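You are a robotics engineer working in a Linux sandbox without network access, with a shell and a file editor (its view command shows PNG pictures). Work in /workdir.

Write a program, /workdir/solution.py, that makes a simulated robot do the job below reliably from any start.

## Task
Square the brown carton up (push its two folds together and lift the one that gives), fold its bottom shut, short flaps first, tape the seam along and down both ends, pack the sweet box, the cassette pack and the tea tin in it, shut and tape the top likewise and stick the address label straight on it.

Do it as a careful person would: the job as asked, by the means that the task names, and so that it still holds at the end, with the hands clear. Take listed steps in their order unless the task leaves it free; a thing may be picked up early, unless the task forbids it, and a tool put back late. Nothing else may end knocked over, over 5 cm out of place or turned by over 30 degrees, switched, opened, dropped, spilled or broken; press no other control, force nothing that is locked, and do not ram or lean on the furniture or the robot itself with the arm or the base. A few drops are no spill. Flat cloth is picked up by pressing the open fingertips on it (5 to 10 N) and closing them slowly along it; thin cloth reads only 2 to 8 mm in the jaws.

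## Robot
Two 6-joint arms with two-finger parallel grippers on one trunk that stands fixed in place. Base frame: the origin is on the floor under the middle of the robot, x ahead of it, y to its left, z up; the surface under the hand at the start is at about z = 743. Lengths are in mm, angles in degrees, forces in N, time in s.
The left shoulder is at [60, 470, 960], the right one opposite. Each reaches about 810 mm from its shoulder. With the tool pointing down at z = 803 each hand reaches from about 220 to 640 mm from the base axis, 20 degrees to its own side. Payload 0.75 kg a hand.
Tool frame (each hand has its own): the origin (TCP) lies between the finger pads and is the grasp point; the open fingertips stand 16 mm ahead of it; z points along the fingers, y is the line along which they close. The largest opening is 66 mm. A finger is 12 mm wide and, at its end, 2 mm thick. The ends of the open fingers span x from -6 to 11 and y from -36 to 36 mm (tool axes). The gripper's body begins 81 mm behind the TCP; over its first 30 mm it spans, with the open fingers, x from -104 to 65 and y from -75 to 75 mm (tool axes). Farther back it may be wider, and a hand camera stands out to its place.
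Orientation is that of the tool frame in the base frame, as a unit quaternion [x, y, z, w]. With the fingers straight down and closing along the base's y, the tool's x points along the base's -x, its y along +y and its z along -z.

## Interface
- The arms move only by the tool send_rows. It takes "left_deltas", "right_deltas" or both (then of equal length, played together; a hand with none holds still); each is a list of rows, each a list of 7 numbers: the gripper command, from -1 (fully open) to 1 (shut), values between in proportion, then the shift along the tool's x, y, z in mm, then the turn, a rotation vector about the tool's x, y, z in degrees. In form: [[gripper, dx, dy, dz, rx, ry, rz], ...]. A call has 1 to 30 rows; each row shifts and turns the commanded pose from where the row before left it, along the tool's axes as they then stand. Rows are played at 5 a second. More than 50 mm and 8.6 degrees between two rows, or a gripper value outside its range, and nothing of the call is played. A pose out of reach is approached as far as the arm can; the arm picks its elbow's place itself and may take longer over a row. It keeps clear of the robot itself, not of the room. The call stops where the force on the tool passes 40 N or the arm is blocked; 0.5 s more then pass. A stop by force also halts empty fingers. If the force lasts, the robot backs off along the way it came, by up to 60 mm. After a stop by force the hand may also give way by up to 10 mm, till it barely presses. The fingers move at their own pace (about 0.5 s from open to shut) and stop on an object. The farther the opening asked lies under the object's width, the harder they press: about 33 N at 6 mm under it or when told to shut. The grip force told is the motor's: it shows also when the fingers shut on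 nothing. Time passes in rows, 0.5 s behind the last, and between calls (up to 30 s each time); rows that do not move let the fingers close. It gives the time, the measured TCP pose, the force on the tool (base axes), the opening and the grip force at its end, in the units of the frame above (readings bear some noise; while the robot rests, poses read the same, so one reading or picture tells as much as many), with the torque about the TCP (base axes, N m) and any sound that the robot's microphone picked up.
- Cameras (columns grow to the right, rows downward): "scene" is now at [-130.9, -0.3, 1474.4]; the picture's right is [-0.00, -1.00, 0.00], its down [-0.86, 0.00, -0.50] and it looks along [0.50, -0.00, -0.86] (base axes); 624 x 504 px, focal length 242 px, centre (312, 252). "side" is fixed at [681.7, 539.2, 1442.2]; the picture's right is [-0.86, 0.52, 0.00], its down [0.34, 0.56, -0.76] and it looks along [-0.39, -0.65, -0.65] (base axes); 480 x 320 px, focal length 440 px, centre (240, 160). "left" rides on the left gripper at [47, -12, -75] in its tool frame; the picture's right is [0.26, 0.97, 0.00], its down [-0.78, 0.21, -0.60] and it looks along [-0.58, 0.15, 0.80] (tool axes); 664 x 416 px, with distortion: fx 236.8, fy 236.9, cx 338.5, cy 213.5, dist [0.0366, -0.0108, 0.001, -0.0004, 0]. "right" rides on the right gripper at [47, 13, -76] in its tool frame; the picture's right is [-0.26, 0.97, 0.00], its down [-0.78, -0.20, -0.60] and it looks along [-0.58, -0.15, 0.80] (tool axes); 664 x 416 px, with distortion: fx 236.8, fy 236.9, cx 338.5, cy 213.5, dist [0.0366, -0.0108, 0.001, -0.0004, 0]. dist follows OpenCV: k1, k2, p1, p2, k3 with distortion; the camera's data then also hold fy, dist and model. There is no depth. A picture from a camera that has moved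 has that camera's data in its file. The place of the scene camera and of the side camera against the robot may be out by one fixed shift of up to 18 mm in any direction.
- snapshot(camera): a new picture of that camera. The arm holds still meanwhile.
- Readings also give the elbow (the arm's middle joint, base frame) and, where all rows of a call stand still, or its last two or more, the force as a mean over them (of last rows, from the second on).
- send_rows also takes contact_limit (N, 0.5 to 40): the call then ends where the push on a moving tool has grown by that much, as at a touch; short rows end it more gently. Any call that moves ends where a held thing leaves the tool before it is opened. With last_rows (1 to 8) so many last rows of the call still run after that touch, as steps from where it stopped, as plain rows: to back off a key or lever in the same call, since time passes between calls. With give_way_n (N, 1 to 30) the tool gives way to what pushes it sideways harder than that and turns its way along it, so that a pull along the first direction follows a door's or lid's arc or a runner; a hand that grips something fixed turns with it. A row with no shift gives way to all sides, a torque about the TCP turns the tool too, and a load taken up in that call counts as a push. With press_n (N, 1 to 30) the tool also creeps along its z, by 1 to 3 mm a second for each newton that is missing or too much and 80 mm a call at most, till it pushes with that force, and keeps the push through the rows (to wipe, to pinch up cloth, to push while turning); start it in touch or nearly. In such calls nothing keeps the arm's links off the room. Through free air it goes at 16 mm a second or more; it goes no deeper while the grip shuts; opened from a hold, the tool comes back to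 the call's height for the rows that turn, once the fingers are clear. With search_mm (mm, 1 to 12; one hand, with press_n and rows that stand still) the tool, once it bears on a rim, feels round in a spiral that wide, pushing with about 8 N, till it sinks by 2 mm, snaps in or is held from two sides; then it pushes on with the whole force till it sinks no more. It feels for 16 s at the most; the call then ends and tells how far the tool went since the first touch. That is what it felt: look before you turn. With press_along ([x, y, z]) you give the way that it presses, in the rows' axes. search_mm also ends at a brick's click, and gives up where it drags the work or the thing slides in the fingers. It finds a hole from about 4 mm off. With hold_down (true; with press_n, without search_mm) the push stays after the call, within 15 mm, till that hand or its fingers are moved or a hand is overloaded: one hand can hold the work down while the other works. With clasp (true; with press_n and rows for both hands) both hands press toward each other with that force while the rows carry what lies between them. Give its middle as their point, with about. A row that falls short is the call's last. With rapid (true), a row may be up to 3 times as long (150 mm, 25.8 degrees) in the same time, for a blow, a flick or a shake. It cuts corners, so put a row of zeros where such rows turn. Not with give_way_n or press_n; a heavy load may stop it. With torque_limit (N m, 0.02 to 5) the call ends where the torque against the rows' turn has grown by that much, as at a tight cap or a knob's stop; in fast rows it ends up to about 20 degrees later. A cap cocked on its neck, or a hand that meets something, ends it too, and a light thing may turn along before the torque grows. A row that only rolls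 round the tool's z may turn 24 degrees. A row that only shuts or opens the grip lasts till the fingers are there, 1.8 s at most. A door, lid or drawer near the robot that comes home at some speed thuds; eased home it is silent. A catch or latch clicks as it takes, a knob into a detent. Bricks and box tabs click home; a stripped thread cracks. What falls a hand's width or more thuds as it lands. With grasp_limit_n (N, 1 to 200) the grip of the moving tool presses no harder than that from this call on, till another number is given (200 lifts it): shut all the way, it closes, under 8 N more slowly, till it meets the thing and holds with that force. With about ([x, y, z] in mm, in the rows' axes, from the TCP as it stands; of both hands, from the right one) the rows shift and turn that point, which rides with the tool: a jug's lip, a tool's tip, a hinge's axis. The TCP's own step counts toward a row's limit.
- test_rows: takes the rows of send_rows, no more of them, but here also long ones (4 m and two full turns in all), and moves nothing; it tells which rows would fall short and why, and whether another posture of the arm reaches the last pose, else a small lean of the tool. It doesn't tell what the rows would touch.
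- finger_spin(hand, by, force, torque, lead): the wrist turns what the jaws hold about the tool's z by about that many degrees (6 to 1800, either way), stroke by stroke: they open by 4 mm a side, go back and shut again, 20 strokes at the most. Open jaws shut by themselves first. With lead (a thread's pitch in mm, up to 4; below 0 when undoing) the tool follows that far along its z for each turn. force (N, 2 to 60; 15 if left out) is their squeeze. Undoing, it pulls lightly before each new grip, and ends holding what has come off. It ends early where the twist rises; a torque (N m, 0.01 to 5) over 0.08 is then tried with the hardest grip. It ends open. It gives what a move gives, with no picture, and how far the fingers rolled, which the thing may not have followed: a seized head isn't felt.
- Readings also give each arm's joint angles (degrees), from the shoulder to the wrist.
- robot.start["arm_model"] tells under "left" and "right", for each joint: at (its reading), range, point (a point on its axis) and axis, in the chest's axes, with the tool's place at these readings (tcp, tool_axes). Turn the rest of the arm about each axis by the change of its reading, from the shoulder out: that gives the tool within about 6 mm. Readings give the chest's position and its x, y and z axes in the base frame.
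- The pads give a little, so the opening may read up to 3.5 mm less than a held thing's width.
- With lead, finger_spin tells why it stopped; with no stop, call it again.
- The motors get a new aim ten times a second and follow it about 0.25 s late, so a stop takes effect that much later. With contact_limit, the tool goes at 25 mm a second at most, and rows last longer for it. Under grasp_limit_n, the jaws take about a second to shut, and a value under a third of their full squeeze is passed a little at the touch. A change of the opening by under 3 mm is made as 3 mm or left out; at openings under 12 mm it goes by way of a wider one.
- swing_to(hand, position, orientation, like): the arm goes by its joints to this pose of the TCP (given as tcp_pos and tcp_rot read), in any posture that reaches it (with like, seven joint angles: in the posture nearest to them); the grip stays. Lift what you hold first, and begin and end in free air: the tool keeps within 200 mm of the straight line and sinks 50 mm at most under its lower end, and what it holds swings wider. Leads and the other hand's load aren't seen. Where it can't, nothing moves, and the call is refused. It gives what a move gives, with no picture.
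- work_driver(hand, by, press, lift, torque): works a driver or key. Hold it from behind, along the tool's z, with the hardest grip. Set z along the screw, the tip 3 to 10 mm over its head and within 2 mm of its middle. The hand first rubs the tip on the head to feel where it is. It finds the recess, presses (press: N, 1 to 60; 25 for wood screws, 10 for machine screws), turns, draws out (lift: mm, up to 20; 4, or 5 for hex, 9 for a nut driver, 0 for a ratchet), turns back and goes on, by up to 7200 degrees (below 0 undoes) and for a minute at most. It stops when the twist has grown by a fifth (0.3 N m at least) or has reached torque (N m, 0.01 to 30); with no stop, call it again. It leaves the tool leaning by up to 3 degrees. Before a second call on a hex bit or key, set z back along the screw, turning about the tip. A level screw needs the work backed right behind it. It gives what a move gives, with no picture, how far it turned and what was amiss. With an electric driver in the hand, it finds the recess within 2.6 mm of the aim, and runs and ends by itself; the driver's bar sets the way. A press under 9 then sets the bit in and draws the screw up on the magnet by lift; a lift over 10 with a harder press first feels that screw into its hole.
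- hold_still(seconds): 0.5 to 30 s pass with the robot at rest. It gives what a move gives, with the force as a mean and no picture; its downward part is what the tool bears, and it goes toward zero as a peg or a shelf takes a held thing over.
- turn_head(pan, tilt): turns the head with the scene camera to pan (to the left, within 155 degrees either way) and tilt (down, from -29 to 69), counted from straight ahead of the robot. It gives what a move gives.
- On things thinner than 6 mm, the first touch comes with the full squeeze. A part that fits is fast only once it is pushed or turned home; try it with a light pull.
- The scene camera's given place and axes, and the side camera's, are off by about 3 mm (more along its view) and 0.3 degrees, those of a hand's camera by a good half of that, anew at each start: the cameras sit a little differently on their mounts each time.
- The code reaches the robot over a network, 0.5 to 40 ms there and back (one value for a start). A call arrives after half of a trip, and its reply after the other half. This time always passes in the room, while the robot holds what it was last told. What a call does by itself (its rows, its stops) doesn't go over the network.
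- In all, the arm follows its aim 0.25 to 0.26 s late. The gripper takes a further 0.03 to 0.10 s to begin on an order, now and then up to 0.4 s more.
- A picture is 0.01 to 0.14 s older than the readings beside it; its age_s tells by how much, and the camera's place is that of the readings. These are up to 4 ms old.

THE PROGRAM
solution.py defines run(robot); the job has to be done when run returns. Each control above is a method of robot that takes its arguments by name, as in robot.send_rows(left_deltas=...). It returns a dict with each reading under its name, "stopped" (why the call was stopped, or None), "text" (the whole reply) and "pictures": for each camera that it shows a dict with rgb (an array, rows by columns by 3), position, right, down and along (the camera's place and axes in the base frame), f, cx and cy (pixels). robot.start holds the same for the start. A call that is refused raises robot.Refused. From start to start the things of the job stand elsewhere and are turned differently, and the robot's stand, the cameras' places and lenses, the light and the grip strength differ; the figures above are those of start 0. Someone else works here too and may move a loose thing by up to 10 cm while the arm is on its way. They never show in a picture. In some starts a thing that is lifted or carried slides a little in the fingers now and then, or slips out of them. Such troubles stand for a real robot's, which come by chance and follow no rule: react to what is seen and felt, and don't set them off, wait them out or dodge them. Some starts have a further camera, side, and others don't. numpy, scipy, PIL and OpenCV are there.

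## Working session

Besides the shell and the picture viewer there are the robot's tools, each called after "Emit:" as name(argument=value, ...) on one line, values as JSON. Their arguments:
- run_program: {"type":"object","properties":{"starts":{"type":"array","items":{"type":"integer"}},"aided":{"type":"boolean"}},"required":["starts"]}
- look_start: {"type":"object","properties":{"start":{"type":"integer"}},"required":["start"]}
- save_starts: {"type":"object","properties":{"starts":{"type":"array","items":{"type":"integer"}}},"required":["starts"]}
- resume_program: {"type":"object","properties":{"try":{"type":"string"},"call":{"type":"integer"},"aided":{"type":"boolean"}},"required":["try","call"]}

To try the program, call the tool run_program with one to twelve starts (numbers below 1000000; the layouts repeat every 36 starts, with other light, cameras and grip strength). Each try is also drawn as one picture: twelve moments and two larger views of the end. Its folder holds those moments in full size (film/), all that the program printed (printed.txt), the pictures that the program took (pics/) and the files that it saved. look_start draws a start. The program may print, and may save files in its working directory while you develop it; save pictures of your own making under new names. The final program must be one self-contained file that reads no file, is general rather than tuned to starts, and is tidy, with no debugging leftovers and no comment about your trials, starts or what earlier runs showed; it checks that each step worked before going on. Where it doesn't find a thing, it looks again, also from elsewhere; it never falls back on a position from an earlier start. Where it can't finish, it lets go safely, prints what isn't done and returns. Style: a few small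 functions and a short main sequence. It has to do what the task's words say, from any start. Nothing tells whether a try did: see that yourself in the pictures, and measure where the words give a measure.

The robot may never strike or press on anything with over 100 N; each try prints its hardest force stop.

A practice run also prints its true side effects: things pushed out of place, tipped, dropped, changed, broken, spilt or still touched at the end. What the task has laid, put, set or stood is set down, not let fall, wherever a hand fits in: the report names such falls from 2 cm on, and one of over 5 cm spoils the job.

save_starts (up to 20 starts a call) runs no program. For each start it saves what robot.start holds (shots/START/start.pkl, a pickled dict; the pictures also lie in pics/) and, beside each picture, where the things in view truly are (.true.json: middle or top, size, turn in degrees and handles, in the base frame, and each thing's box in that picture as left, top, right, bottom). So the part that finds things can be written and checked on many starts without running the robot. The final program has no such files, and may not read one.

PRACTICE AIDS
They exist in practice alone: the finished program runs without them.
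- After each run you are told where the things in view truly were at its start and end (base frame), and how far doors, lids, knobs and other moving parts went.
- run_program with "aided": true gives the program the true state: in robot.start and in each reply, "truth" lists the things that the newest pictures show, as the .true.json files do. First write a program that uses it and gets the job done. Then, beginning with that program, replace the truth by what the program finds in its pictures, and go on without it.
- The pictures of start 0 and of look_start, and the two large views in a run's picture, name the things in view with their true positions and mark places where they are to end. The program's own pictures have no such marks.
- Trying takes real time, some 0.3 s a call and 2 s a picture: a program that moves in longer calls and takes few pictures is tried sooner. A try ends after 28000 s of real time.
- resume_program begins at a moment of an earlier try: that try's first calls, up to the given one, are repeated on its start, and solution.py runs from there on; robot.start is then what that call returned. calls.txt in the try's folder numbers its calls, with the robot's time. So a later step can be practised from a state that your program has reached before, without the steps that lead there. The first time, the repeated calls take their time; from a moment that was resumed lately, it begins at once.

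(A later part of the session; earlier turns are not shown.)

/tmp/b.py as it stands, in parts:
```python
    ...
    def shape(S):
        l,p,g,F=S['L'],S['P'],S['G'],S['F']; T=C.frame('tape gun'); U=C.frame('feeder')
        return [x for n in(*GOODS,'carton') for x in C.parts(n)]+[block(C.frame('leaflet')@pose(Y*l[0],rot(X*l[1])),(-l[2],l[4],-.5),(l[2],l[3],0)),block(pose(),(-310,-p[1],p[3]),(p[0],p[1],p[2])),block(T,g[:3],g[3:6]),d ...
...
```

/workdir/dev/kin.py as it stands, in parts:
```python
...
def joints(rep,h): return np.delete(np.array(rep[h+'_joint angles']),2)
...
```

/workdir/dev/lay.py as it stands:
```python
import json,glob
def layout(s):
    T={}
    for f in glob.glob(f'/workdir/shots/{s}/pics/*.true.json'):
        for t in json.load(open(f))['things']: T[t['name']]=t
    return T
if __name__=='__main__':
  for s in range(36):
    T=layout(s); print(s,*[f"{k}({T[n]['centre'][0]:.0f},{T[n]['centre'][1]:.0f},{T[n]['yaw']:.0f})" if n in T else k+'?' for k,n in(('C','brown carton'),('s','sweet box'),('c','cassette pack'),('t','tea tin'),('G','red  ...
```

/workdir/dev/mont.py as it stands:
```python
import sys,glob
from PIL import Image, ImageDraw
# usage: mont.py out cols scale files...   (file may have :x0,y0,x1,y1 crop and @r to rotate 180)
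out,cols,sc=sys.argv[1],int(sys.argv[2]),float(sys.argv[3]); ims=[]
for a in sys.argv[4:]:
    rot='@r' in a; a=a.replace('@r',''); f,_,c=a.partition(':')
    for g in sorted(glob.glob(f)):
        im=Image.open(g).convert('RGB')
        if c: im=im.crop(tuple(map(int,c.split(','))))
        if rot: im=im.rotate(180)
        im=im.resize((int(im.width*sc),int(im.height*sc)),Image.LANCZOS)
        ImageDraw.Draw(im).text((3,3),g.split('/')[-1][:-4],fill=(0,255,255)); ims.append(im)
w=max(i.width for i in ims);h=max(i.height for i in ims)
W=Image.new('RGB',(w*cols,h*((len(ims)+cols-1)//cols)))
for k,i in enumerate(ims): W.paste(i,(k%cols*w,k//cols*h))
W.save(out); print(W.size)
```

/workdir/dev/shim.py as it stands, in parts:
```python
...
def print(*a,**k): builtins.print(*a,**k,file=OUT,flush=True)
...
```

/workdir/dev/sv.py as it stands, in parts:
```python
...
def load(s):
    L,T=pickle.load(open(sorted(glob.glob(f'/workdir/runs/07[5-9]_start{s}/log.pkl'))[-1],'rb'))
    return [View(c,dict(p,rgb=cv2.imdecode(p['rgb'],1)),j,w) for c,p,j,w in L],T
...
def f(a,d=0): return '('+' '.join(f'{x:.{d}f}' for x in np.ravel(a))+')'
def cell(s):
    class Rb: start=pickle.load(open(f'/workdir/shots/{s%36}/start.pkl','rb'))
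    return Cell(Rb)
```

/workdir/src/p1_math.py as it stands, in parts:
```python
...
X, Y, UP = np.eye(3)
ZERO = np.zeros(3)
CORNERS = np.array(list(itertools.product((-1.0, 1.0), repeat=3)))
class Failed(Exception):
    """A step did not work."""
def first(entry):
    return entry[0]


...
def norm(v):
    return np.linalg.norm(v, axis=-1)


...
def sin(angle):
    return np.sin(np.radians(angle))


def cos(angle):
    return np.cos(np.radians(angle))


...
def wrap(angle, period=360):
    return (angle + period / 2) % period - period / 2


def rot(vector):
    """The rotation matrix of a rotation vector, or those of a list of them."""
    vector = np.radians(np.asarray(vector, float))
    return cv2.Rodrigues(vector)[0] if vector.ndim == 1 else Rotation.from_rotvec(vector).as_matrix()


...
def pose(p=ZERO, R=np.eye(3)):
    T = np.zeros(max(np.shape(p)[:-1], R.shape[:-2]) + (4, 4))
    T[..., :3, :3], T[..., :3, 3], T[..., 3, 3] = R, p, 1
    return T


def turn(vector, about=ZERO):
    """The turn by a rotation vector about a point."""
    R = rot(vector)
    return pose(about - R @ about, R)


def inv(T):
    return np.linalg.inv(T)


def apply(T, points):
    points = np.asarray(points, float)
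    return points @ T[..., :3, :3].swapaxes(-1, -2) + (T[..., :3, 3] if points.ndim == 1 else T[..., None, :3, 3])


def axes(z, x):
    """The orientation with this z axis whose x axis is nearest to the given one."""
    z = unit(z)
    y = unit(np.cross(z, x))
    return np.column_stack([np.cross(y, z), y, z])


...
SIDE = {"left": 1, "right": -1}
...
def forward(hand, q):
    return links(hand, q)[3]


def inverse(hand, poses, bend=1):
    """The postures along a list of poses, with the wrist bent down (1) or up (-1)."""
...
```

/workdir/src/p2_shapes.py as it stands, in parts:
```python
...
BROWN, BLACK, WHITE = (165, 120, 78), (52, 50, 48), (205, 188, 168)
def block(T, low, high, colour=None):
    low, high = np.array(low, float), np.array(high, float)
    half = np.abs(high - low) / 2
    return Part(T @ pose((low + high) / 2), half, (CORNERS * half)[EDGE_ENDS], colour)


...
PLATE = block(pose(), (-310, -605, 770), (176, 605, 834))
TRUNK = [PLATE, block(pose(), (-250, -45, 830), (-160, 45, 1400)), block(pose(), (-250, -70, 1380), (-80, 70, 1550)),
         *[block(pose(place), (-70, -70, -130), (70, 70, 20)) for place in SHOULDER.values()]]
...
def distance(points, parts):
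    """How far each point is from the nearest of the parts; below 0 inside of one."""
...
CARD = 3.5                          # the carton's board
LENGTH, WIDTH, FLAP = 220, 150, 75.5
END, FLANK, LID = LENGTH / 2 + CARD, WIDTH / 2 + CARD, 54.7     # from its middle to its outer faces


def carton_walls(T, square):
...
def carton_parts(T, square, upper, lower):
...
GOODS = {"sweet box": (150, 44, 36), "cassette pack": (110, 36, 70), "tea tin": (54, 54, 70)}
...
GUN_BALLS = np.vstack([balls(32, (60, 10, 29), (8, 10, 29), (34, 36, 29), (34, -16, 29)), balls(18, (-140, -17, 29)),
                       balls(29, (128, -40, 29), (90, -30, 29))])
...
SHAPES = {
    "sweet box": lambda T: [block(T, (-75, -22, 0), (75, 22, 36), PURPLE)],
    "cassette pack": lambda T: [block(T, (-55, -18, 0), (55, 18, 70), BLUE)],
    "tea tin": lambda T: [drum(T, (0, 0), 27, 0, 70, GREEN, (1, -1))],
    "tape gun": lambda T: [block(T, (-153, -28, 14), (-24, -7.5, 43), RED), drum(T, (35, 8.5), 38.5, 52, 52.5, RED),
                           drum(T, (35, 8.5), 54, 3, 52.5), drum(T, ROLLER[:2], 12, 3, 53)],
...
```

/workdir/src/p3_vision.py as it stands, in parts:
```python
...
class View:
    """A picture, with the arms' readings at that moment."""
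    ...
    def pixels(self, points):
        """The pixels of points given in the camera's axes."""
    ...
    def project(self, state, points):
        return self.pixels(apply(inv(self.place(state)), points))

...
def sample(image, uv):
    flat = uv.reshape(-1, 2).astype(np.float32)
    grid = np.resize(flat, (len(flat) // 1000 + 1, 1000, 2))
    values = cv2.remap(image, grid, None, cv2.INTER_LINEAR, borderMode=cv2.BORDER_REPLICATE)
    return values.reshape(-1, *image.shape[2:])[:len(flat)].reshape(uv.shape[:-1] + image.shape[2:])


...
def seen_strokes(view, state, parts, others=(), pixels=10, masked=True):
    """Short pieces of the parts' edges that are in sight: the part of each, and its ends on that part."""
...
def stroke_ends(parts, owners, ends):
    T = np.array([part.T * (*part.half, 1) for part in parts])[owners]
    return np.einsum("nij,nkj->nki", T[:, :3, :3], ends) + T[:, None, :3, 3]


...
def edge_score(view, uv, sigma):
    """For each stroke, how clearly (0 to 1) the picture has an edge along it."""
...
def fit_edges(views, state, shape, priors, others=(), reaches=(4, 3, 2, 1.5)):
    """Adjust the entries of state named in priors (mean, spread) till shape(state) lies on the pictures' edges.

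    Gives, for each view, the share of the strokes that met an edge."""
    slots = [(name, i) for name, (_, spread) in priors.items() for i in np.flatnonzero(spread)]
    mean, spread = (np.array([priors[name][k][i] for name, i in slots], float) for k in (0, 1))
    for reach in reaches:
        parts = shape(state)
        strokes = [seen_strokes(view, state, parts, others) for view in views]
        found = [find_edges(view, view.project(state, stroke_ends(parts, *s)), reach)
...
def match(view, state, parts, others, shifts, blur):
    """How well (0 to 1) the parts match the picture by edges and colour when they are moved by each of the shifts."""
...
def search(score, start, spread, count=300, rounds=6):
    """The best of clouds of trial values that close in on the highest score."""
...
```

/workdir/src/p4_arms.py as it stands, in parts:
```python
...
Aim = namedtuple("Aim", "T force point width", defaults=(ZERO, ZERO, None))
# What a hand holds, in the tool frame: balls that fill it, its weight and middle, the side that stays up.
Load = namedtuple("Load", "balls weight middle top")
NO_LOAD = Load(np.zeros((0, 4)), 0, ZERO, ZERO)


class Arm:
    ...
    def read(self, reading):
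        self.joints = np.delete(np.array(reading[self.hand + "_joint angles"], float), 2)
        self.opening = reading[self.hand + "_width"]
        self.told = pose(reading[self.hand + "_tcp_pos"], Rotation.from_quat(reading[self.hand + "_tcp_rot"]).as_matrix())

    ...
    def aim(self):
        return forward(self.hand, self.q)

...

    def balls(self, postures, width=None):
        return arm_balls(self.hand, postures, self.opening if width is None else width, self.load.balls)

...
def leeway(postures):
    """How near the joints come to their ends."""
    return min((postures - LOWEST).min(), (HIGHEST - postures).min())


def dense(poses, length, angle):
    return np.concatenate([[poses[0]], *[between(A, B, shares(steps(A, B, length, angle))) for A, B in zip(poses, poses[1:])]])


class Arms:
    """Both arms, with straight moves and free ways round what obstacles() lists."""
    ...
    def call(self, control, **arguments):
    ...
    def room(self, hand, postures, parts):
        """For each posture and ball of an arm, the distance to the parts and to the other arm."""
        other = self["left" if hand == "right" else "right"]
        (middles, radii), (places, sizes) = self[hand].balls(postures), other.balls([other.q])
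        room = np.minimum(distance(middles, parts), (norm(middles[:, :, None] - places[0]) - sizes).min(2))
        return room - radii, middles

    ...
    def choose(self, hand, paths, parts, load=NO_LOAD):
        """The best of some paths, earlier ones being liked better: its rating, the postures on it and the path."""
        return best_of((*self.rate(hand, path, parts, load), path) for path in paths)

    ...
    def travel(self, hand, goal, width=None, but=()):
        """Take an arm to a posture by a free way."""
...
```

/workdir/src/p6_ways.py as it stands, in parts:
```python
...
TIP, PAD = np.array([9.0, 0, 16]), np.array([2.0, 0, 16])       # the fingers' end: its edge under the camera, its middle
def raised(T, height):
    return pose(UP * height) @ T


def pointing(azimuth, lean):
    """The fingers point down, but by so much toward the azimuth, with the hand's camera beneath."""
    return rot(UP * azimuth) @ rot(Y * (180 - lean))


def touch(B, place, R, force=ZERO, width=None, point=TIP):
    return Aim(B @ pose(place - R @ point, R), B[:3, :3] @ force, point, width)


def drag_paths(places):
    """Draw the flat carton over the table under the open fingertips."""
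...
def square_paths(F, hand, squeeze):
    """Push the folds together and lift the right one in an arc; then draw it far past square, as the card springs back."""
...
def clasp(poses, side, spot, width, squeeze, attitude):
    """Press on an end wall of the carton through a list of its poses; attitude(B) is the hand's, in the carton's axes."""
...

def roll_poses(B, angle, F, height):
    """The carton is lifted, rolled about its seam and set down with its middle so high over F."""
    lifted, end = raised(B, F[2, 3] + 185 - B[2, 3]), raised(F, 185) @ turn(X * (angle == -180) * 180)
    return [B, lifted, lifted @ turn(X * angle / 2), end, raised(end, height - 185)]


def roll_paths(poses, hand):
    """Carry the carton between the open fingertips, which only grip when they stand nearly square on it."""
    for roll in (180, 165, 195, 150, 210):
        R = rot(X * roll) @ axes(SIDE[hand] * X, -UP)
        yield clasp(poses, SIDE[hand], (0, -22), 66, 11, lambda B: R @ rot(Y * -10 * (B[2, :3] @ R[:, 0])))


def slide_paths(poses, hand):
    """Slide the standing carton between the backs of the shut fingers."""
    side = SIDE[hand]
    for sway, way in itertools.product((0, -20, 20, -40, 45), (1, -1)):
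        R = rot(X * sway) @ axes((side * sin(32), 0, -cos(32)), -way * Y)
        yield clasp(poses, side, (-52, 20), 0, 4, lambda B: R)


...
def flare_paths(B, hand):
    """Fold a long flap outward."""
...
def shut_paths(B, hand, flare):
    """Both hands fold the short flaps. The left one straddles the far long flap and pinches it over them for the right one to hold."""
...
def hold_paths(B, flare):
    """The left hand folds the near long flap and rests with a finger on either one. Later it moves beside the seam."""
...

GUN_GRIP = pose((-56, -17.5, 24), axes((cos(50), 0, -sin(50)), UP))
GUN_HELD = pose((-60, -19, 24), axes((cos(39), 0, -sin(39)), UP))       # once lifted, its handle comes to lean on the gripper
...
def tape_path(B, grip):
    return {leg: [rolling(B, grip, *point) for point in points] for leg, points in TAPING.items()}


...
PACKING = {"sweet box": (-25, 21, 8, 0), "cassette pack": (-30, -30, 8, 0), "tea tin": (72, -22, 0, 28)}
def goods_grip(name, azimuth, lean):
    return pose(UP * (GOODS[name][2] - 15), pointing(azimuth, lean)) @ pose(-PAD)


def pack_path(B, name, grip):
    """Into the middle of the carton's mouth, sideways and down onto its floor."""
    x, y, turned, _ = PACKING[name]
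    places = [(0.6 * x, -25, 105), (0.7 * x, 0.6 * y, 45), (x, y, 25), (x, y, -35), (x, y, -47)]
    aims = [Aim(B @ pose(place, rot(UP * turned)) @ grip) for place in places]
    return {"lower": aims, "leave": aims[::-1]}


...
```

```bash
cd /workdir && python3 dev/lay.py; python3 dev/mont.py v/a.png 3 0.8 $(for s in 0 1 2 3 4 5; do ls runs/075_start$s/pics/*scene.png | sed -n 2p; done)
```

```text
0 C(287,-198,-100) s(368,-5,-19) c(385,96,-13) t(399,199,161) G? F(562,-3,-82) L(665,-411,-97)
1 C(377,-143,-61) s(377,64,-1) c(258,194,-95) t(364,241,-156) G? F(596,146,-46) L?
2 C(364,-140,-97) s(420,98,-176) c(440,243,135) t(568,80,169) G? F(609,204,-77) L(739,-161,-107)
3 C(474,-254,-84) s(475,122,168) c(375,34,-7) t(309,-66,129) G? F(562,-26,-77) L?
4 C(428,-281,-89) s(436,-117,-12) c(489,169,93) t(345,106,-19) G? F(586,-34,-89) L?
5 C(451,-71,-57) s(362,150,-19) c(386,256,-171) t(499,345,88) G(495,-461,36) F(614,178,-72) L?
6 C(472,-102,-114) s(343,151,77) c(528,166,12) t(500,90,-102) G? F(659,77,-94) L?
7 C(487,-89,-90) s(449,106,-6) c(425,245,27) t(538,209,133) G(465,-440,6) F(687,145,-65) L?
8 C(382,-237,-111) s(455,0,-62) c(407,166,-173) t(517,172,15) G? F(647,-22,-79) L?
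9 C(302,-318,-73) s(380,-128,-10) c(360,113,176) t(334,-1,135) G? F(523,-17,-96) L(631,-397,-105)
10 C(699,-188,-24) s(540,38,63) c(439,208,154) t(412,127,121) G? F(674,187,-27) L?
11 C(380,9,-91) s(442,231,-141) c(306,297,-71) t(585,190,13) G? F(590,308,-89) L?
12 C(492,-234,-96) s(455,33,91) c(317,76,38) t(453,212,169) G? F(581,34,-96) L(745,-317,-97)
13 C(331,-193,-107) s(366,-6,13) c(339,135,70) t(427,115,69) G(372,-541,4) F(604,58,-102) L?
14 C(332,-266,-92) s(373,-13,-170) c(429,81,-171) t(347,237,58) G? F(611,60,-112) L(695,-262,-100)
15 C(369,-318,-101) s(319,-130,11) c(336,0,-149) t(465,123,87) G(309,-705,-1) F? L(684,-475,-101)
16 C(408,-167,-87) s(375,65,169) c(509,180,-112) t(345,160,25) G? F(653,23,-95) L?
17 C(461,-183,-89) s(471,109,-56) c(362,54,76) t(492,245,-9) G? F(685,100,-73) L?
18 C(324,-134,-80) s(392,78,1) c(334,205,-168) t(532,314,-45) G(387,-463,28) F(577,139,-109) L?
19 C(357,-69,-75) s(402,111,166) c(527,364,175) t(319,251,-9) G? F(566,209,-104) L(768,-67,-89)
20 C(436,-144,-95) s(465,33,-156) c(362,226,-119) t(586,249,137) G? F(619,85,-95) L?
21 C(586,-251,-83) s(389,-47,100) c(341,137,-122) t(634,230,72) G? F(517,35,-83) L?
22 C? s(414,-7,-6) c(493,200,-109) t(574,147,122) G? F(636,18,-98) L?
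23 C(501,-79,-85) s(364,54,10) c(284,200,62) t(443,190,88) G? F(570,138,-82) L?
24 C(422,-131,-92) s(373,61,0) c(364,234,50) t(560,238,-143) G? F(590,110,-92) L?
25 C(471,-12,-89) s(412,379,-68) c(334,143,17) t(302,329,2) G(456,-384,9) F(511,216,-94) L?
26 C? s(431,-60,0) c(391,48,159) t(530,141,170) G? F? L?
27 C(483,-235,-55) s(462,60,52) c(313,37,5) t(427,192,27) G? F(635,52,-60) L?
28 C(410,-155,-97) s(378,40,-5) c(358,217,132) t(526,212,23) G? F? L?
29 C(367,-205,-73) s(563,-137,71) c(342,30,-46) t(425,212,-13) G? F(594,80,-116) L(733,-293,-91)
30 C(450,-129,-90) s(336,71,90) c(433,174,106) t(453,56,-87) G? F(605,157,-99) L?
31 C? s(381,-94,-5) c(375,6,-135) t(613,44,45) G(377,-679,3) F(603,-67,-97) L(736,-426,-97)
32 C(457,-144,-109) s(356,95,-111) c(410,289,103) t(483,170,24) G? F(640,117,-90) L(714,-207,-99)
33 C(467,-90,-58) s(414,139,3) c(474,254,0) t(475,333,-92) G? F(707,158,-103) L?
34 C(453,-255,-78) s(385,-52,-149) c(549,152,73) t(403,196,-142) G? F(598,-16,-92) L?
35 C(359,-215,-107) s(346,10,-10) c(369,123,155) t(387,235,-138) G? F(566,98,-97) L(706,-230,-80)
(1497, 806)
```

View /workdir/v/a.png

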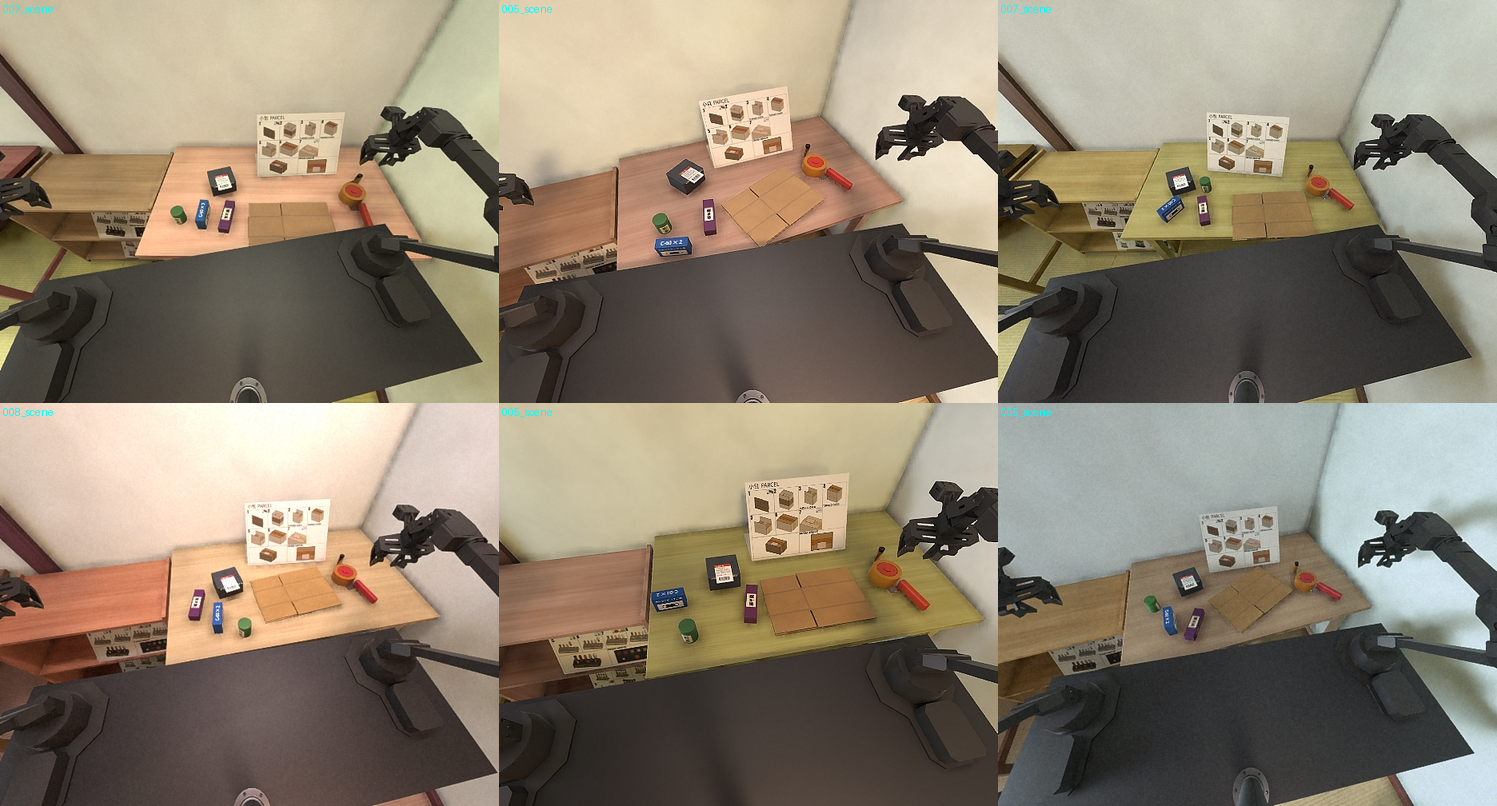

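```bash
cd /workdir && cat > src/p5_cell.py <<'EOF'
# ---------------------------------------------------------------- what is known of the work

PARK = np.array([-10, -35, 125, 0, 70, 0.0])
SURVEY = np.array([[0, -5, 105, 0, 80, 0], [0, -15, 115, 40, 80, -60], [5, 0, 135, 75, 65, 40], [25, 15, 90, 45, 70, 90],
                   [50, 30, 70, 0, 65, -100], [70, 0, 110, -20, 40, -10], [75, -10, 138, -70, 45, 60],
                   [10, -15, 140, -100, -45, -90.0]])
# Where the things are looked for: the middle of a region, its half sizes, and their turns.
ANYWHERE = (480, -200), (300, 660)
REGIONS = {"sweet box": (*ANYWHERE, range(0, 180, 10)), "cassette pack": (*ANYWHERE, range(0, 180, 10)), "tea tin": (*ANYWHERE, [0]),
           "tape gun": (*ANYWHERE, range(-180, 180, 8)), "feeder": (*ANYWHERE, range(-180, 1, 12)),
           "carton": ((450, -130), (220, 320), range(-135, -40, 3)), "leaflet": ((740, -250), (170, 350), range(-125, -55, 3)),
           "table": ((580, -230), (140, 330), range(-116, -64, 2))}
THINGS = [name for name in REGIONS if name != "table"]
UNSEEN = [block(pose((520, 0, 750), rot(Y * 36)), (0, -900, 0), (200, 300, 335)), block(pose(), (0, -2000, 0), (2000, 2000, 830))]


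def grid(x, y, step):
    """Level shifts of up to so much either way."""
    return np.array([(*place, 0) for place in itertools.product(*(np.arange(-(r // step), r // step + 1) * step for r in (x, y)))], float)


class Cell:
    """The table and the things on it. Their state is x, y, turn and height; that of the arms and cameras is their error."""

    def __init__(self, robot):
        self.robot = robot
        self.errors = {name: np.zeros(6) for name in ("left", "right", "left camera", "right camera", "scene camera")}
        self.state = {name: np.zeros(6) for name in self.errors}
        self.state.update(table=np.array([550, -200, -90, 741.0]), square=np.array([2.0]), flaps=np.zeros(4))
        self.lying, self.lower, self.wood = True, 0, BROWN
        self.arms = Arms(robot, self.state, self.obstacles)

    def spot(self, place):
        x, y, turned, height = (*place, 0)[:4]
        return pose((x, y, height + self.state["table"][3]), rot(UP * turned))

    def frame(self, name):
        T, square = self.spot(self.state[name]), self.state["square"][0]
        if name == "carton" and self.lying:
            return T @ pose((WIDTH / 2 * cos(square), 0, WIDTH / 2 * sin(square) + CARD), rot(X * 90))
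        return T @ pose(UP * (LID if self.lower else STAND) * (name == "carton"))

    def parts(self, name):
        if name == "plate":
            return [PLATE]
        if name == "table":
            return [block(self.spot(self.state[name][:3]), (-584, -346, -25), (584, 346, 0), self.wood)]
        if name == "carton":
            return carton_parts(self.frame(name), self.state["square"][0], self.state["flaps"], [self.lower] * 4)
        return SHAPES[name](self.frame(name))

    def obstacles(self, *but):
        if "carton" not in self.state:
            return TRUNK + UNSEEN
        table, but = self.spot(self.state["table"][:3]), [*but, *[self.arms[hand].load.name for hand in SIDE]]
        walls = [block(table, (-900, 360, 0), (900, 900, 900)), block(table, (610, -346, 0), (900, 900, 900))]
        return TRUNK + walls + [part for name in REGIONS if name in self.state and name not in but for part in self.parts(name)]

    def snap(self, camera):
        picture = self.robot.snapshot(camera=camera)["pictures"][camera]
        return View(camera, picture, *({hand: getattr(self.arms[hand], key) for hand in SIDE} for key in ("joints", "opening")))

    def fit(self, views, names, spreads, reaches=(4, 3, 2, 1.5)):
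        priors = {name: (self.errors.get(name, self.state[name]), spread) for name, spread in spreads.items()}
        return fit_edges(views, self.state, lambda: [part for name in names for part in self.parts(name)],
                         priors, self.obstacles("table", *names), reaches)

    def score(self, views, name):
        return np.mean([match(view, self.state, self.parts(name), self.obstacles("table", name), ZERO[None], 0.7)[0] for view in views])

    def find(self, views, name, middle, size, turns):
        """Search the first of the pictures for a thing, and take the place that matches best in all of them."""
        state, found, shifts = self.state, [], grid(*size, 12)
        taken = np.array([ZERO, *[apply(self.frame(other), UP * 5) for other in THINGS if other in state and other != name]])
        height = state[name][3] if name in state else 0
        for turned in turns:
            state[name] = np.array([*middle, turned, height], float)
            scores = match(views[0], state, self.parts(name), [PLATE], shifts, 1.5)
            scores *= distance(taken - shifts[:, None], self.parts(name)).min(1) > 4
            found.append((scores.max(), state[name] + [*shifts[scores.argmax()], 0]))
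        fitted = []
        for _, state[name] in sorted(found, key=first)[-4:]:
            self.fit(views, [name], {name: (20, 20, 8 * (name != "tea tin"), 0)})
            fitted.append((self.score(views, name), state[name]))
        score, state[name] = max(fitted, key=first)
        return score

    def align(self, hand, views):
        """Find roughly by how much an arm's joints are misread."""
        parts = [part for name in THINGS for part in self.parts(name)]
        for blur, spread in ((5, 2.5), (2.5, 1)):
            strokes = [stroke_ends(parts, *seen_strokes(view, self.state, parts, TRUNK, 6 * blur)) for view in views]

            def score(errors):
                total = np.zeros(len(errors))
                for view, ends in zip(views, strokes):
                    places = forward(hand, view.joints[hand] + errors) @ inv(forward(hand, view.joints[hand])) @ view.told
                    uv = view.pixels(apply(inv(places), ends[::len(ends) // 100 + 1].reshape(-1, 3)))
                    total += edge_score(view, uv.reshape(len(errors), -1, 2, 2), blur).sum(1)
                return total

            self.state[hand] = search(score, self.state[hand], spread * np.array([0.6, 0.5, 0.5, 1, 1, 1]))

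    def calibrate(self, views):
        """Find the things. Then fit them, the table's height and the errors of the arms and cameras to all pictures at once."""
        self.wood = tuple(np.median(sample(views[0].rgb, views[0].project(self.state, (520, -200, 740) + grid(150, 400, 20))), 0))
        for name, region in REGIONS.items():
            self.find(views[:1], name, *region)
        places = {name: (20, 20, 5 * (name != "tea tin"), 0) for name in THINGS}
        places.update({"table": (0, 0, 0, 10), "scene camera": [9] * 3 + [0.3] * 3})
        self.fit(views[:1], [*THINGS, "plate"], places, (6, 4, 3, 2))
        for hand in SIDE:
            self.align(hand, [view for view in views if view.camera == hand])
            places.update({hand: (1.5, 0.7, 0.7, 3, 3, 3), hand + " camera": [2] * 3 + [0.2] * 3})
        self.fit(views, [*THINGS, "plate"], places, (12, 10, 8, 5, 4))
        for name in ("carton", "table"):
            self.find(views, name, *REGIONS[name])
        met = self.fit(views, [*THINGS, "plate"], places, (5, 3, 2))
        self.errors = {name: self.state[name].copy() for name in self.errors}
        return met.mean()

    def survey(self):
        """Look at the table with the head and, from many sides, with both hands."""
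        self.arms.call("turn_head", pan=-10, tilt=52)
        for hand in SIDE:
            self.arms.travel(hand, PARK, 66)
        views = [self.snap("scene")]
        for hand in SIDE:
            for posture in SURVEY:
                self.arms.travel(hand, posture)
                views.append(self.snap(hand))
            self.arms.travel(hand, PARK)
        if self.calibrate(views) < 0.15:
            raise Failed("the things on the table are not made out")

    def locate(self, name, *hands):
        """Look where a thing is now."""
        views = [self.snap(camera) for camera in ("scene", *hands)]

    def locate_held(self, hand, name, grip):
        """Look how a thing sits in the hand. Gives the tool's pose in the thing's frame."""
        views = [self.snap(camera) for camera in (hand, "scene")]
        return grip
EOF
python3 - <<'EOF'
import re
def sub(f,a,b):
    s=open(f).read(); assert a in s,(f,a); open(f,'w').write(s.replace(a,b))
sub('src/p3_vision.py','shape(state)','shape()')
sub('src/p2_shapes.py',"# from its middle to its outer faces\n","# from its middle to its outer faces\nSTAND = 53.5 + FLAP                 # and to the ends of its unfolded flaps\n")
sub('src/p4_arms.py','''# What a hand holds, in the tool frame: balls that fill it, its weight and middle, the side that stays up.
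Load = namedtuple("Load", "balls weight middle top")
NO_LOAD = Load(np.zeros((0, 4)), 0, ZERO, ZERO)
''','''# What a hand holds, the tool's pose on it, its weight and, in the tool frame, balls that fill it, its middle and its top.
Load = namedtuple("Load", "name grip weight balls middle top")
NO_LOAD = Load(None, None, 0, np.zeros((0, 4)), ZERO, ZERO)


def load_of(name, grip):
    weight, body = (5, GUN_BALLS) if name == "tape gun" else (1, balls(3, *(CORNERS + UP) * GOODS[name] / 2 + UP * 12 * (CORNERS < 0)))
    return Load(name, grip, weight, np.column_stack([apply(inv(grip), body[:, :3]), body[:, 3]]), apply(inv(grip), (20, 0, 29)), grip[2, :3])
''')
sub('src/p4_arms.py','''    def balls(self, postures''','''    def posture(self, T):
        """The posture for a pose that is nearest to the present one."""
        options = [self.q + wrap(inverse(self.hand, T[None], bend)[0] - self.q) for bend in (1, -1)]
        return min(options, key=lambda q: norm(q - self.q) - 20 * min(leeway(q), 0))

    def balls(self, postures''')
s=open('src/p6_ways.py').read()
a=s.index('def roll_poses'); b=s.index('def slide_paths')
s=s[:a]+'''def roll_paths(B, F, angle, hand):
    """Lift the carton, roll it about its seam and set it down at F. The open fingertips only grip when nearly square on it."""
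    flip = angle == -180
    lifted, end = raised(B, F[2, 3] + 185 - B[2, 3]), raised(F, 185) @ turn(X * 180 * flip)
    poses = [B, lifted, lifted @ turn(X * angle / 2), end, raised(end, (LID if flip else STAND) - 185)]
    for roll in (0, -15, 15, -30, 30):
        R = rot(X * (angle + roll)) @ axes(SIDE[hand] * X, -UP)
        yield clasp(poses, SIDE[hand], (0, -22), 66, 11, lambda B: R @ rot(Y * -10 * (B[2, :3] @ R[:, 0])))


'''+s[b:]
s=s.replace('''GUN_GRIP = pose''','''def shove_paths(G, goal):
    """Slide the tape gun over the table by its handle."""
    for lean, azimuth in itertools.product((0, 15, -15, 30, -30), (0, 180)):
        aims = [touch(T, (-52, -17.5, 12), pointing(azimuth, lean), point=PAD) for T in (raised(G, 65), G, goal, raised(goal, 65))]
        yield {"touch": [aim._replace(width=56) for aim in aims[:2]], "carry": aims[2:3], "leave": aims[3:]}


GUN_GRIP = pose''')
open('src/p6_ways.py','w').write(s)
EOF
cat > src/p7_plan.py <<'EOF'
# ---------------------------------------------------------------- where to work


def lattice(low, high):
    return np.array(list(itertools.product(*(np.linspace(a, b, int((b - a) / 45) + 2) for a, b in zip(low, high)))))


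# The room that the carton takes up when flat, while it is squared and rolled, when it stands, and with its flaps spread.
FLAT_ROOM = lattice((-112, -129, 0), (262, 129, 8))
ROLLING_ROOM = np.vstack([lattice((-112, -129, 0), (262, 129, 160)), lattice((-220, -129, 80), (-150, 129, 120)),
                          lattice((-END, -151, 140), (END, 151, 260))])
STANDING_ROOM = lattice((-END, -FLANK, 0), (END, FLANK, 260))
SPREAD_ROOM = lattice((-END, -155, 75), (END, 155, 150))
ASIDE = ("table", "carton", *GOODS)


def places_near(place, x, y, turns):
    """Places round the given one, the nearest first."""
    shifts = [shift + UP * turned for shift in grid(x, y, 25) for turned in turns]
    return [place[:3] + shift for shift in sorted(shifts, key=lambda shift: norm(shift * (1, 1, 4)))]


def best_place(places, ratings):
    """The place whose worst rating is best, and that rating. Early places need not be as good as late ones."""
    best = -20, places[0]
    for i, place in enumerate(places):
        needed, worst = best[0] + 0.5, 99
        for rating in ratings(place):
            worst = min(worst, rating)
            if worst < needed:
                break
        else:
            best = worst, place
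        if best[0] > (1.5 if i == 0 else 6 - i / 60):
            break
    return best


class Plan:
    """Where the tape gun is to lie, where the carton is squared and rolled, and where it is packed and taped."""

    def __init__(self, cell):
        self.cell, self.home, plans = cell, cell.state["tape gun"].copy(), []
        for reach in (0, 60, 150):
            rating, gun = best_place(places_near(self.home[:3] - Y * reach, 250, 25 if reach else 150, range(-30, 46, 15)), self.gun_ratings)
            cell.state["tape gun"] = np.array([*gun, 0])
            start = cell.state["carton"]
            squaring, self.square = best_place([start[:3], *places_near(start * (1, 1, 0, 0) - (0, 0, 90, 0), 150, 150, (0, -8, 8))], self.square_ratings)
            taping, tape = best_place(places_near(np.array([410, -110, -40]), 125, 175, range(-20, 31, 10)), self.tape_ratings)
            plans.append((min(rating, squaring, taping), gun, self.square, tape))
            self.log = getattr(self, "log", []) + [(rating, gun, squaring, self.square, taping, tape)]
            if plans[-1][0] > 1.5:
                break
        cell.state["tape gun"] = self.home.copy()
        _, self.gun, self.square, self.tape = max(plans, key=first)

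    def rate(self, hand, paths, but=ASIDE, load=NO_LOAD):
        return self.cell.arms.choose(hand, paths, self.cell.obstacles(*but), load)[0]

    def clearance(self, room, poses, overhang, but=ASIDE):
        """Rates how freely something gets through these poses on the table."""
        points = apply(dense(poses, 40, 10), room)
        parts = [part for part in self.cell.obstacles(*but) if part is not PLATE or room is not FLAT_ROOM]
        beyond = distance(points[:, room[:, 2] == 0] - UP * 12, self.cell.parts("table")).max(1)
        gaps = np.minimum(distance(points, parts).min(1) - 8, overhang - beyond) / 2
        return gaps[-1] if gaps.min() > gaps[0] - 1 else gaps.min()

    def gun_ratings(self, place):
        home, G, but = self.cell.spot(self.home), self.cell.spot(place), ("table", "tape gun", *GOODS)
        for grip in (GUN_HELD, GUN_GRIP):
            yield self.rate("right", [{"at": [Aim(G @ grip, width=56)]}], but)
        if norm(place - self.home[:3]) > 1:
            yield self.clearance(np.vstack([lattice((-153, -28, 0), (-20, -7, 43)), lattice((-20, -55, 0), (153, 55, 55))]), [home, G], 20, but)
            yield self.rate("right", shove_paths(home, G), but)

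    def square_ratings(self, place):
        start, F = self.cell.spot(self.cell.state["carton"]), self.cell.spot(place)
        yield self.clearance(ROLLING_ROOM, [F], 60)
        for hand in SIDE:
            yield self.rate(hand, roll_paths(raised(F, STAND), F, -180, hand))
        for hand in SIDE:
            yield self.rate(hand, roll_paths(raised(F, FLANK) @ turn(X * 90), F, -90, hand))
            yield self.rate(hand, square_paths(F, hand, 0))
        if norm(F - start).max() > 1:
            yield self.clearance(FLAT_ROOM, [start, F], 70)
            yield self.rate("right", drag_paths([start, F]))

    def tape_ratings(self, place):
        start, F = self.cell.spot(self.square), self.cell.spot(place)
        B, low = raised(F, STAND), raised(F, LID)
        yield self.clearance(STANDING_ROOM, [start, F], 25)
        yield self.clearance(np.vstack([STANDING_ROOM, SPREAD_ROOM]), [F], 25)
        for T in (B, low):
            yield self.rate("right", [tape_path(T, GUN_HELD)], (*ASIDE, "tape gun"), load_of("tape gun", GUN_HELD))
            yield self.rate("left", hold_paths(T, 61))
        for hand in SIDE:
            yield self.rate(hand, shut_paths(B, hand, 0))
            yield self.rate(hand, shut_paths(low, hand, 61))
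            yield self.rate(hand, flare_paths(low, hand))
            yield self.rate(hand, slide_paths([raised(start, LID), low], hand))
        for name in GOODS:
            yield self.rate("right", (pack_path(low, name, grip) for grip in packing_grips(name)))
EOF
python3 - <<'EOF'
s=open('/workdir/src/p6_ways.py').read()
s=s.replace('''def pack_path(''','''def packing_grips(name):
    lean = PACKING[name][3]
    return [goods_grip(name, 0, lean), goods_grip(name, 180, -1.3 * lean)]


def pack_path(''')
open('/workdir/src/p6_ways.py','w').write(s)
EOF
cat > dev/plan_test.py <<'EOF'
exec(open('/workdir/dev/sv.py').read())
def lay(s):
    C=cell(s); S=pickle.load(open(f'/workdir/dev/st/L{s}.pkl','rb')); S.pop('size',0); C.state.update(S); return C
if __name__=='__main__':
  for s in map(int,sys.argv[1:]):
    C=lay(s); t0=time.time(); P=Plan(C); S=C.state
    print(s,'C',f(S['carton'][:3]),'G',f(S['tape gun'][:3]),'F',f(S['feeder'][:2]),*[f'| g{a:.0f}{f(g) if norm(g-P.home[:3])>1 else ""} s{b:.0f}{f(q) if norm(q-S["carton"][:3])>1 else ""} t{c:.0f}{f(t)}' for a,g,b,q,c,t in P.log],round(time.time()-t0),flush=True)
EOF
sed -i 's/p\[1-8\]/p[1-9]/' dev/sv.py
export OMP_NUM_THREADS=1; (timeout 500 python3 dev/plan_test.py 0 1 2 3 4 5 > /tmp/a.txt 2>&1 &  timeout 500 python3 dev/plan_test.py 6 7 8 9 11 12 > /tmp/b.txt 2>&1; wait); cat /tmp/a.txt /tmp/b.txt
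```

```text
0 C (287 -198 -100) G (341 -601 -13) F (562 -3) | g-7(341 -726 -13) s3(337 -123 -90) t1(385 -185 -40) | g-7(491 -661 -13) s3(337 -123 -90) t1(385 -185 -40) | g-7(341 -726 -13) s3(337 -123 -90) t1(385 -185 -40) 10
1 C (377 -143 -61) G (542 -469 26) F (596 146) | g-6(517 -494 11) s6(377 -143 -90) t8(410 -110 -40) | g-6(592 -554 -4) s6(377 -143 -90) t8(410 -110 -40) | g-7(517 -594 -4) s6(377 -143 -90) t8(410 -110 -40) 3
2 C (364 -140 -97) G (437 -507 25) F (609 204) | g-7(462 -457 25) s6(364 -115 -82) t8(410 -110 -40) | g-7(412 -592 10) s6 t8(410 -110 -40) | g-7(412 -657 -5) s6 t8(410 -110 -40) 4
3 C (474 -254 -84) G (493 -612 11) F (562 -26) | g-7(493 -612 -4) s4(324 -204 -90) t-3(385 -185 -50) | g-7(443 -647 -4) s4(324 -204 -90) t-3(385 -185 -50) | g-7(393 -737 -19) s4(324 -204 -90) t-3(385 -185 -50) 39
4 C (428 -281 -89) G (448 -672 11) F (586 -34) | g-7(498 -597 -4) s4(328 -206 -90) t1(385 -185 -40) | g-7(448 -707 -19) s4(328 -206 -90) t1(385 -185 -40) | g-10(448 -822 11) s4(328 -206 -90) t1(385 -185 -40) 29
5 C (451 -71 -57) G (495 -461 36) F (614 178) | g-7(445 -436 36) s6(376 -71 -90) t4(410 -110 -40) | g-7(470 -496 21) s6(401 -71 -82) t4(410 -110 -40) | g-7(470 -586 6) s6(401 -71 -82) t4(410 -110 -40) 6
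6 C (472 -102 -114) G (508 -558 -7) F (659 77) | g-6(608 -608 -22) s6(422 -102 -90) t4(410 -110 -40) | g-7(483 -643 -7) s6(422 -102 -90) t4(410 -110 -40) | g-8(558 -708 -22) s6(422 -102 -90) t4(410 -110 -40) 4
7 C (487 -89 -90) G (465 -440 6) F (687 145) | g-6(390 -465 6) s5(487 -89 -82) t7(410 -110 -40) | g-7(515 -525 6) s6(462 -89 -82) t7(410 -110 -40) | g-7(540 -615 -9) s6(462 -89 -82) t7(410 -110 -40) 5
8 C (382 -237 -111) G (421 -634 -17) F (647 -22) | g-7(571 -509 -17) s6(332 -187 -90) t3(410 -135 -50) | g-6(446 -719 -17) s6(332 -187 -90) t3(410 -135 -50) | g-7(321 -759 -17) s6(332 -187 -90) t3(410 -135 -50) 17
9 C (302 -318 -73) G (287 -727 -6) F (523 -17) | g-7(337 -752 -21) s-2(327 -243 -90) t-3(385 -185 -40) | g-6(387 -812 -36) s-2(327 -243 -90) t-3(385 -185 -40) | g-10(512 -852 -36) s-2(327 -243 -90) t-3(385 -185 -40) 25
11 C (380 9 -91) G (490 -345 27) F (590 308) | g-7(490 -395 27) s3 t8(410 -110 -40) | g-7(390 -405 27) s3 t8(410 -110 -40) | g-6(665 -520 -3) s3 t8(410 -110 -40) 3
12 C (492 -234 -96) G (370 -583 -7) F (581 34) | g-7(495 -633 -7) s1(367 -184 -82) t5(410 -160 -50) | g-6(520 -668 -37) s1(367 -184 -82) t5(410 -160 -50) | g-7(545 -733 -37) s1(367 -184 -82) t5(410 -160 -50) 31
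```

```bash
cd /workdir && cat > dev/ed.py <<'EOF'
def sub(f,a,b):
    import glob; f=glob.glob(f'/workdir/src/p{f}*')[0] if isinstance(f,int) else f
    s=open(f).read(); assert a in s,(f,a[:80]); open(f,'w').write(s.replace(a,b))
def cut(f,a,b,new):
    import glob; f=glob.glob(f'/workdir/src/p{f}*')[0] if isinstance(f,int) else f
    s=open(f).read(); i=s.index(a); j=len(s) if b is None else s.index(b,i+1); open(f,'w').write(s[:i]+new+s[j:])
EOF
python3 - <<'EOF'
exec(open('dev/ed.py').read())
sub(7,'''        for grip in (GUN_HELD, GUN_GRIP):
            yield self.rate("right", [{"at": [Aim(G @ grip, width=56)]}], but)''','''        yield self.rate("right", [{"at": [Aim(G @ GUN_GRIP, width=56)]}], but)''')
sub('dev/plan_test.py',"round(time.time()-t0),flush=True)","""round(time.time()-t0),flush=True)
    if min(P.log[-1][::2])<3:
        print('     ',f(list(P.gun_ratings(P.gun))),end=''); S['tape gun'][:3]=P.gun; print(f(list(P.square_ratings(P.square))),f(list(P.tape_ratings(P.tape))))""")
EOF
export OMP_NUM_THREADS=1; (timeout 550 python3 dev/plan_test.py $(seq 0 9) $(seq 11 17) > /tmp/a.txt 2>&1 &  timeout 550 python3 dev/plan_test.py $(seq 18 35) > /tmp/b.txt 2>&1; wait); cat /tmp/a.txt /tmp/b.txt | cut -c1-190
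```

```text
0 C (287 -198 -100) G (341 -601 -13) F (562 -3) | g5(366 -626 2) s3(337 -123 -90) t1(385 -185 -40) | g7(341 -686 -13) s3(337 -123 -90) t1(385 -185 -40) | g2(341 -751 -13) s3(337 -123 -90) t1
      (5 11 12)(3 11 9 11 6 11 12 19 12) (18 7 11 7 9 1 11 7 8 6 12 12 12 11 12 12 12)
1 C (377 -143 -61) G (542 -469 26) F (596 146) | g11 s6(377 -143 -90) t8(410 -110 -40) 0
2 C (364 -140 -97) G (437 -507 25) F (609 204) | g11 s6 t8(410 -110 -40) 0
3 C (474 -254 -84) G (493 -612 11) F (562 -26) | g11 s4(324 -204 -90) t-3(385 -185 -50) | g11(493 -672 11) s4(324 -204 -90) t-3(385 -185 -50) | g11(493 -762 11) s4(324 -204 -90) t-3(385 -185
      (11)(6 11 4 11 5 11 12 4 12) (18 -2 11 12 8 0 11 4 -3 10 12 12 12 11 12 12 12)
4 C (428 -281 -89) G (448 -672 11) F (586 -34) | g11 s4(328 -206 -90) t1(385 -185 -40) | g11(448 -732 11) s4(328 -206 -90) t1(385 -185 -40) | g11(448 -797 11) s4(328 -206 -90) t1(385 -185 -4
      (11)(8 11 4 11 4 11 12 20 12) (18 5 11 7 11 1 11 8 7 8 12 12 12 11 12 12 12)
5 C (451 -71 -57) G (495 -461 36) F (614 178) | g11 s6(401 -46 -82) t4(410 -110 -40) 2
6 C (472 -102 -114) G (508 -558 -7) F (659 77) | g10(508 -583 -7) s6(422 -102 -90) t4(410 -110 -40) 1
7 C (487 -89 -90) G (465 -440 6) F (687 145) | g10(465 -490 6) s6(462 -64 -82) t7(410 -110 -40) 1
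8 C (382 -237 -111) G (421 -634 -17) F (647 -22) | g6 s6(332 -187 -90) t3(410 -135 -50) 6
9 C (302 -318 -73) G (287 -727 -6) F (523 -17) | g11 s-2(327 -243 -90) t-3(385 -185 -40) | g11(287 -787 -6) s-2(327 -243 -90) t-3(385 -185 -40) | g9(287 -852 -6) s-2(327 -243 -90) t-3(385 -1
      (11)(-2 11 1 9 -2 11 12 21 12) (18 -3 11 7 11 1 11 7 7 9 12 12 12 12 12 12 12)
11 C (380 9 -91) G (490 -345 27) F (590 308) | g11 s3 t8(410 -110 -40) 0
12 C (492 -234 -96) G (370 -583 -7) F (581 34) | g8(420 -583 -7) s1(367 -184 -82) t5(410 -160 -50) | g10(370 -668 -7) s1(367 -184 -82) t5(410 -160 -50) | g11(370 -733 -7) s1(367 -184 -82) t5
      (8 16 12)(9 11 1 11 6 4 12 25 12) (18 7 11 11 6 5 11 5 8 12 12 12 12 12 12 12 12)
13 C (331 -193 -107) G (372 -541 4) F (604 58) | g6(372 -566 19) s6(331 -168 -90) t8(410 -110 -40) 1
14 C (332 -266 -92) G (439 -608 1) F (611 60) | g11 s5(332 -191 -90) t3(410 -110 -40) 3
15 C (369 -318 -101) G (309 -705 -1) F (572 -109) | g11 s2(344 -193 -90) t-4(385 -85 -40) | g11(309 -765 -1) s2(344 -193 -90) t-4(385 -85 -40) | g11(309 -830 -1) s2(344 -193 -90) t-4(385 -85
      (11)(2 11 5 11 4 11 12 4 12) (-3 -4 11 11 -4 2 11 8 12 1 12 12 12 11 12 12 12)
16 C (408 -167 -87) G (380 -507 5) F (653 23) | g6(430 -532 5) s6(383 -142 -90) t8(410 -110 -40) 1
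17 C (461 -183 -89) G (618 -560 38) F (685 100) | g11 s6(436 -108 -90) t6(435 -110 -40) 3
18 C (324 -134 -80) G (387 -463 28) F (577 139) | g4 s5(324 -109 -90) t8(410 -110 -40) 1
19 C (357 -69 -75) G (476 -442 31) F (566 209) | g11 s6(357 -69 -90) t8(410 -110 -40) 0
20 C (436 -144 -95) G (414 -531 9) F (619 85) | g7 s5(386 -144 -90) t8(410 -110 -40) 1
21 C (586 -251 -83) G (590 -603 27) F (517 35) | g11 s-10(436 -201 -90) t-3(410 -185 -40) | g11(590 -663 27) s-10(436 -201 -90) t-3(410 -185 -40) | g11(590 -728 12) s-10(436 -201 -90) t-3(41
      (11)(-2 -10 3 -8 -9 11 12 7 6) (-2 -2 11 7 3 -2 11 -2 -3 2 12 12 12 12 12 12 12)
22 C (446 -203 -98) G (406 -591 2) F (636 18) | g3 s6(396 -153 -90) t2(410 -110 -40) 3
      (3)(8 11 7 11 6 9 12 19 12) (18 2 11 11 11 11 11 8 12 10 12 12 12 11 12 12 12)
23 C (501 -79 -85) G (511 -508 17) F (570 138) | g11 s2(401 -154 -82) t4(410 -110 -40) 6
      (11)(4 11 2 10 6 9 12 16 6) (18 18 11 10 4 6 11 8 11 9 12 12 12 12 12 12 12)
24 C (422 -131 -92) G (420 -513 7) F (590 110) | g10 s6(372 -156 -90) t7(410 -110 -40) 1
25 C (471 -12 -89) G (456 -384 9) F (511 216) | g11(456 -384 -6) s2(346 -62 -82) t8(410 -110 -40) 7
      (11 16 12)(2 11 6 11 2 8 3 8 5) (18 18 11 10 11 11 11 8 12 11 12 12 12 11 12 12 12)
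26 C (339 -275 -101) G (330 -690 8) F (643 -61) | g11 s6(339 -175 -90) t4(385 -85 -30) 5
27 C (483 -235 -55) G (601 -633 44) F (635 52) | g11 s5(408 -135 -90) t7(410 -110 -40) 7
28 C (410 -155 -97) G (375 -537 5) F (597 70) | g11(425 -537 5) s6(360 -155 -90) t5(410 -110 -40) 1
29 C (367 -205 -73) G (406 -622 5) F (594 80) | g11 s6(367 -155 -90) t8(410 -110 -40) 2
30 C (450 -129 -90) G (492 -462 17) F (605 157) | g11 s6(400 -104 -82) t5(410 -110 -40) 1
31 C (462 -309 -113) G (377 -679 3) F (603 -67) | g11 s-0(387 -184 -82) t-0(360 -85 -30) | g11(377 -739 3) s-0(387 -184 -82) t-0(360 -85 -30) | g10(377 -804 3) s-0(387 -184 -82) t-0(360 -85 
      (11)(4 11 -0 11 4 11 12 3 12) (8 -0 8 10 6 3 11 9 12 4 12 12 12 12 12 12 12)
32 C (457 -144 -109) G (423 -568 11) F (640 117) | g11 s6(407 -144 -90) t8(410 -110 -40) 1
33 C (467 -90 -58) G (575 -446 31) F (707 158) | g11 s6(442 -90 -90) t5(435 -110 -50) 1
34 C (453 -255 -78) G (478 -585 14) F (598 -16) | g11 s5(353 -180 -90) t1(410 -160 -50) | g11(478 -645 14) s5(353 -180 -90) t1(410 -160 -50) | g11(478 -735 14) s5(353 -180 -90) t1(410 -160 -
      (11)(12 11 6 11 5 11 12 28 12) (18 1 11 11 3 4 11 7 10 10 12 12 12 11 12 12 12)
35 C (359 -215 -107) G (361 -620 11) F (566 98) | g6 s6(359 -165 -90) t8(410 -110 -40) 2
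```

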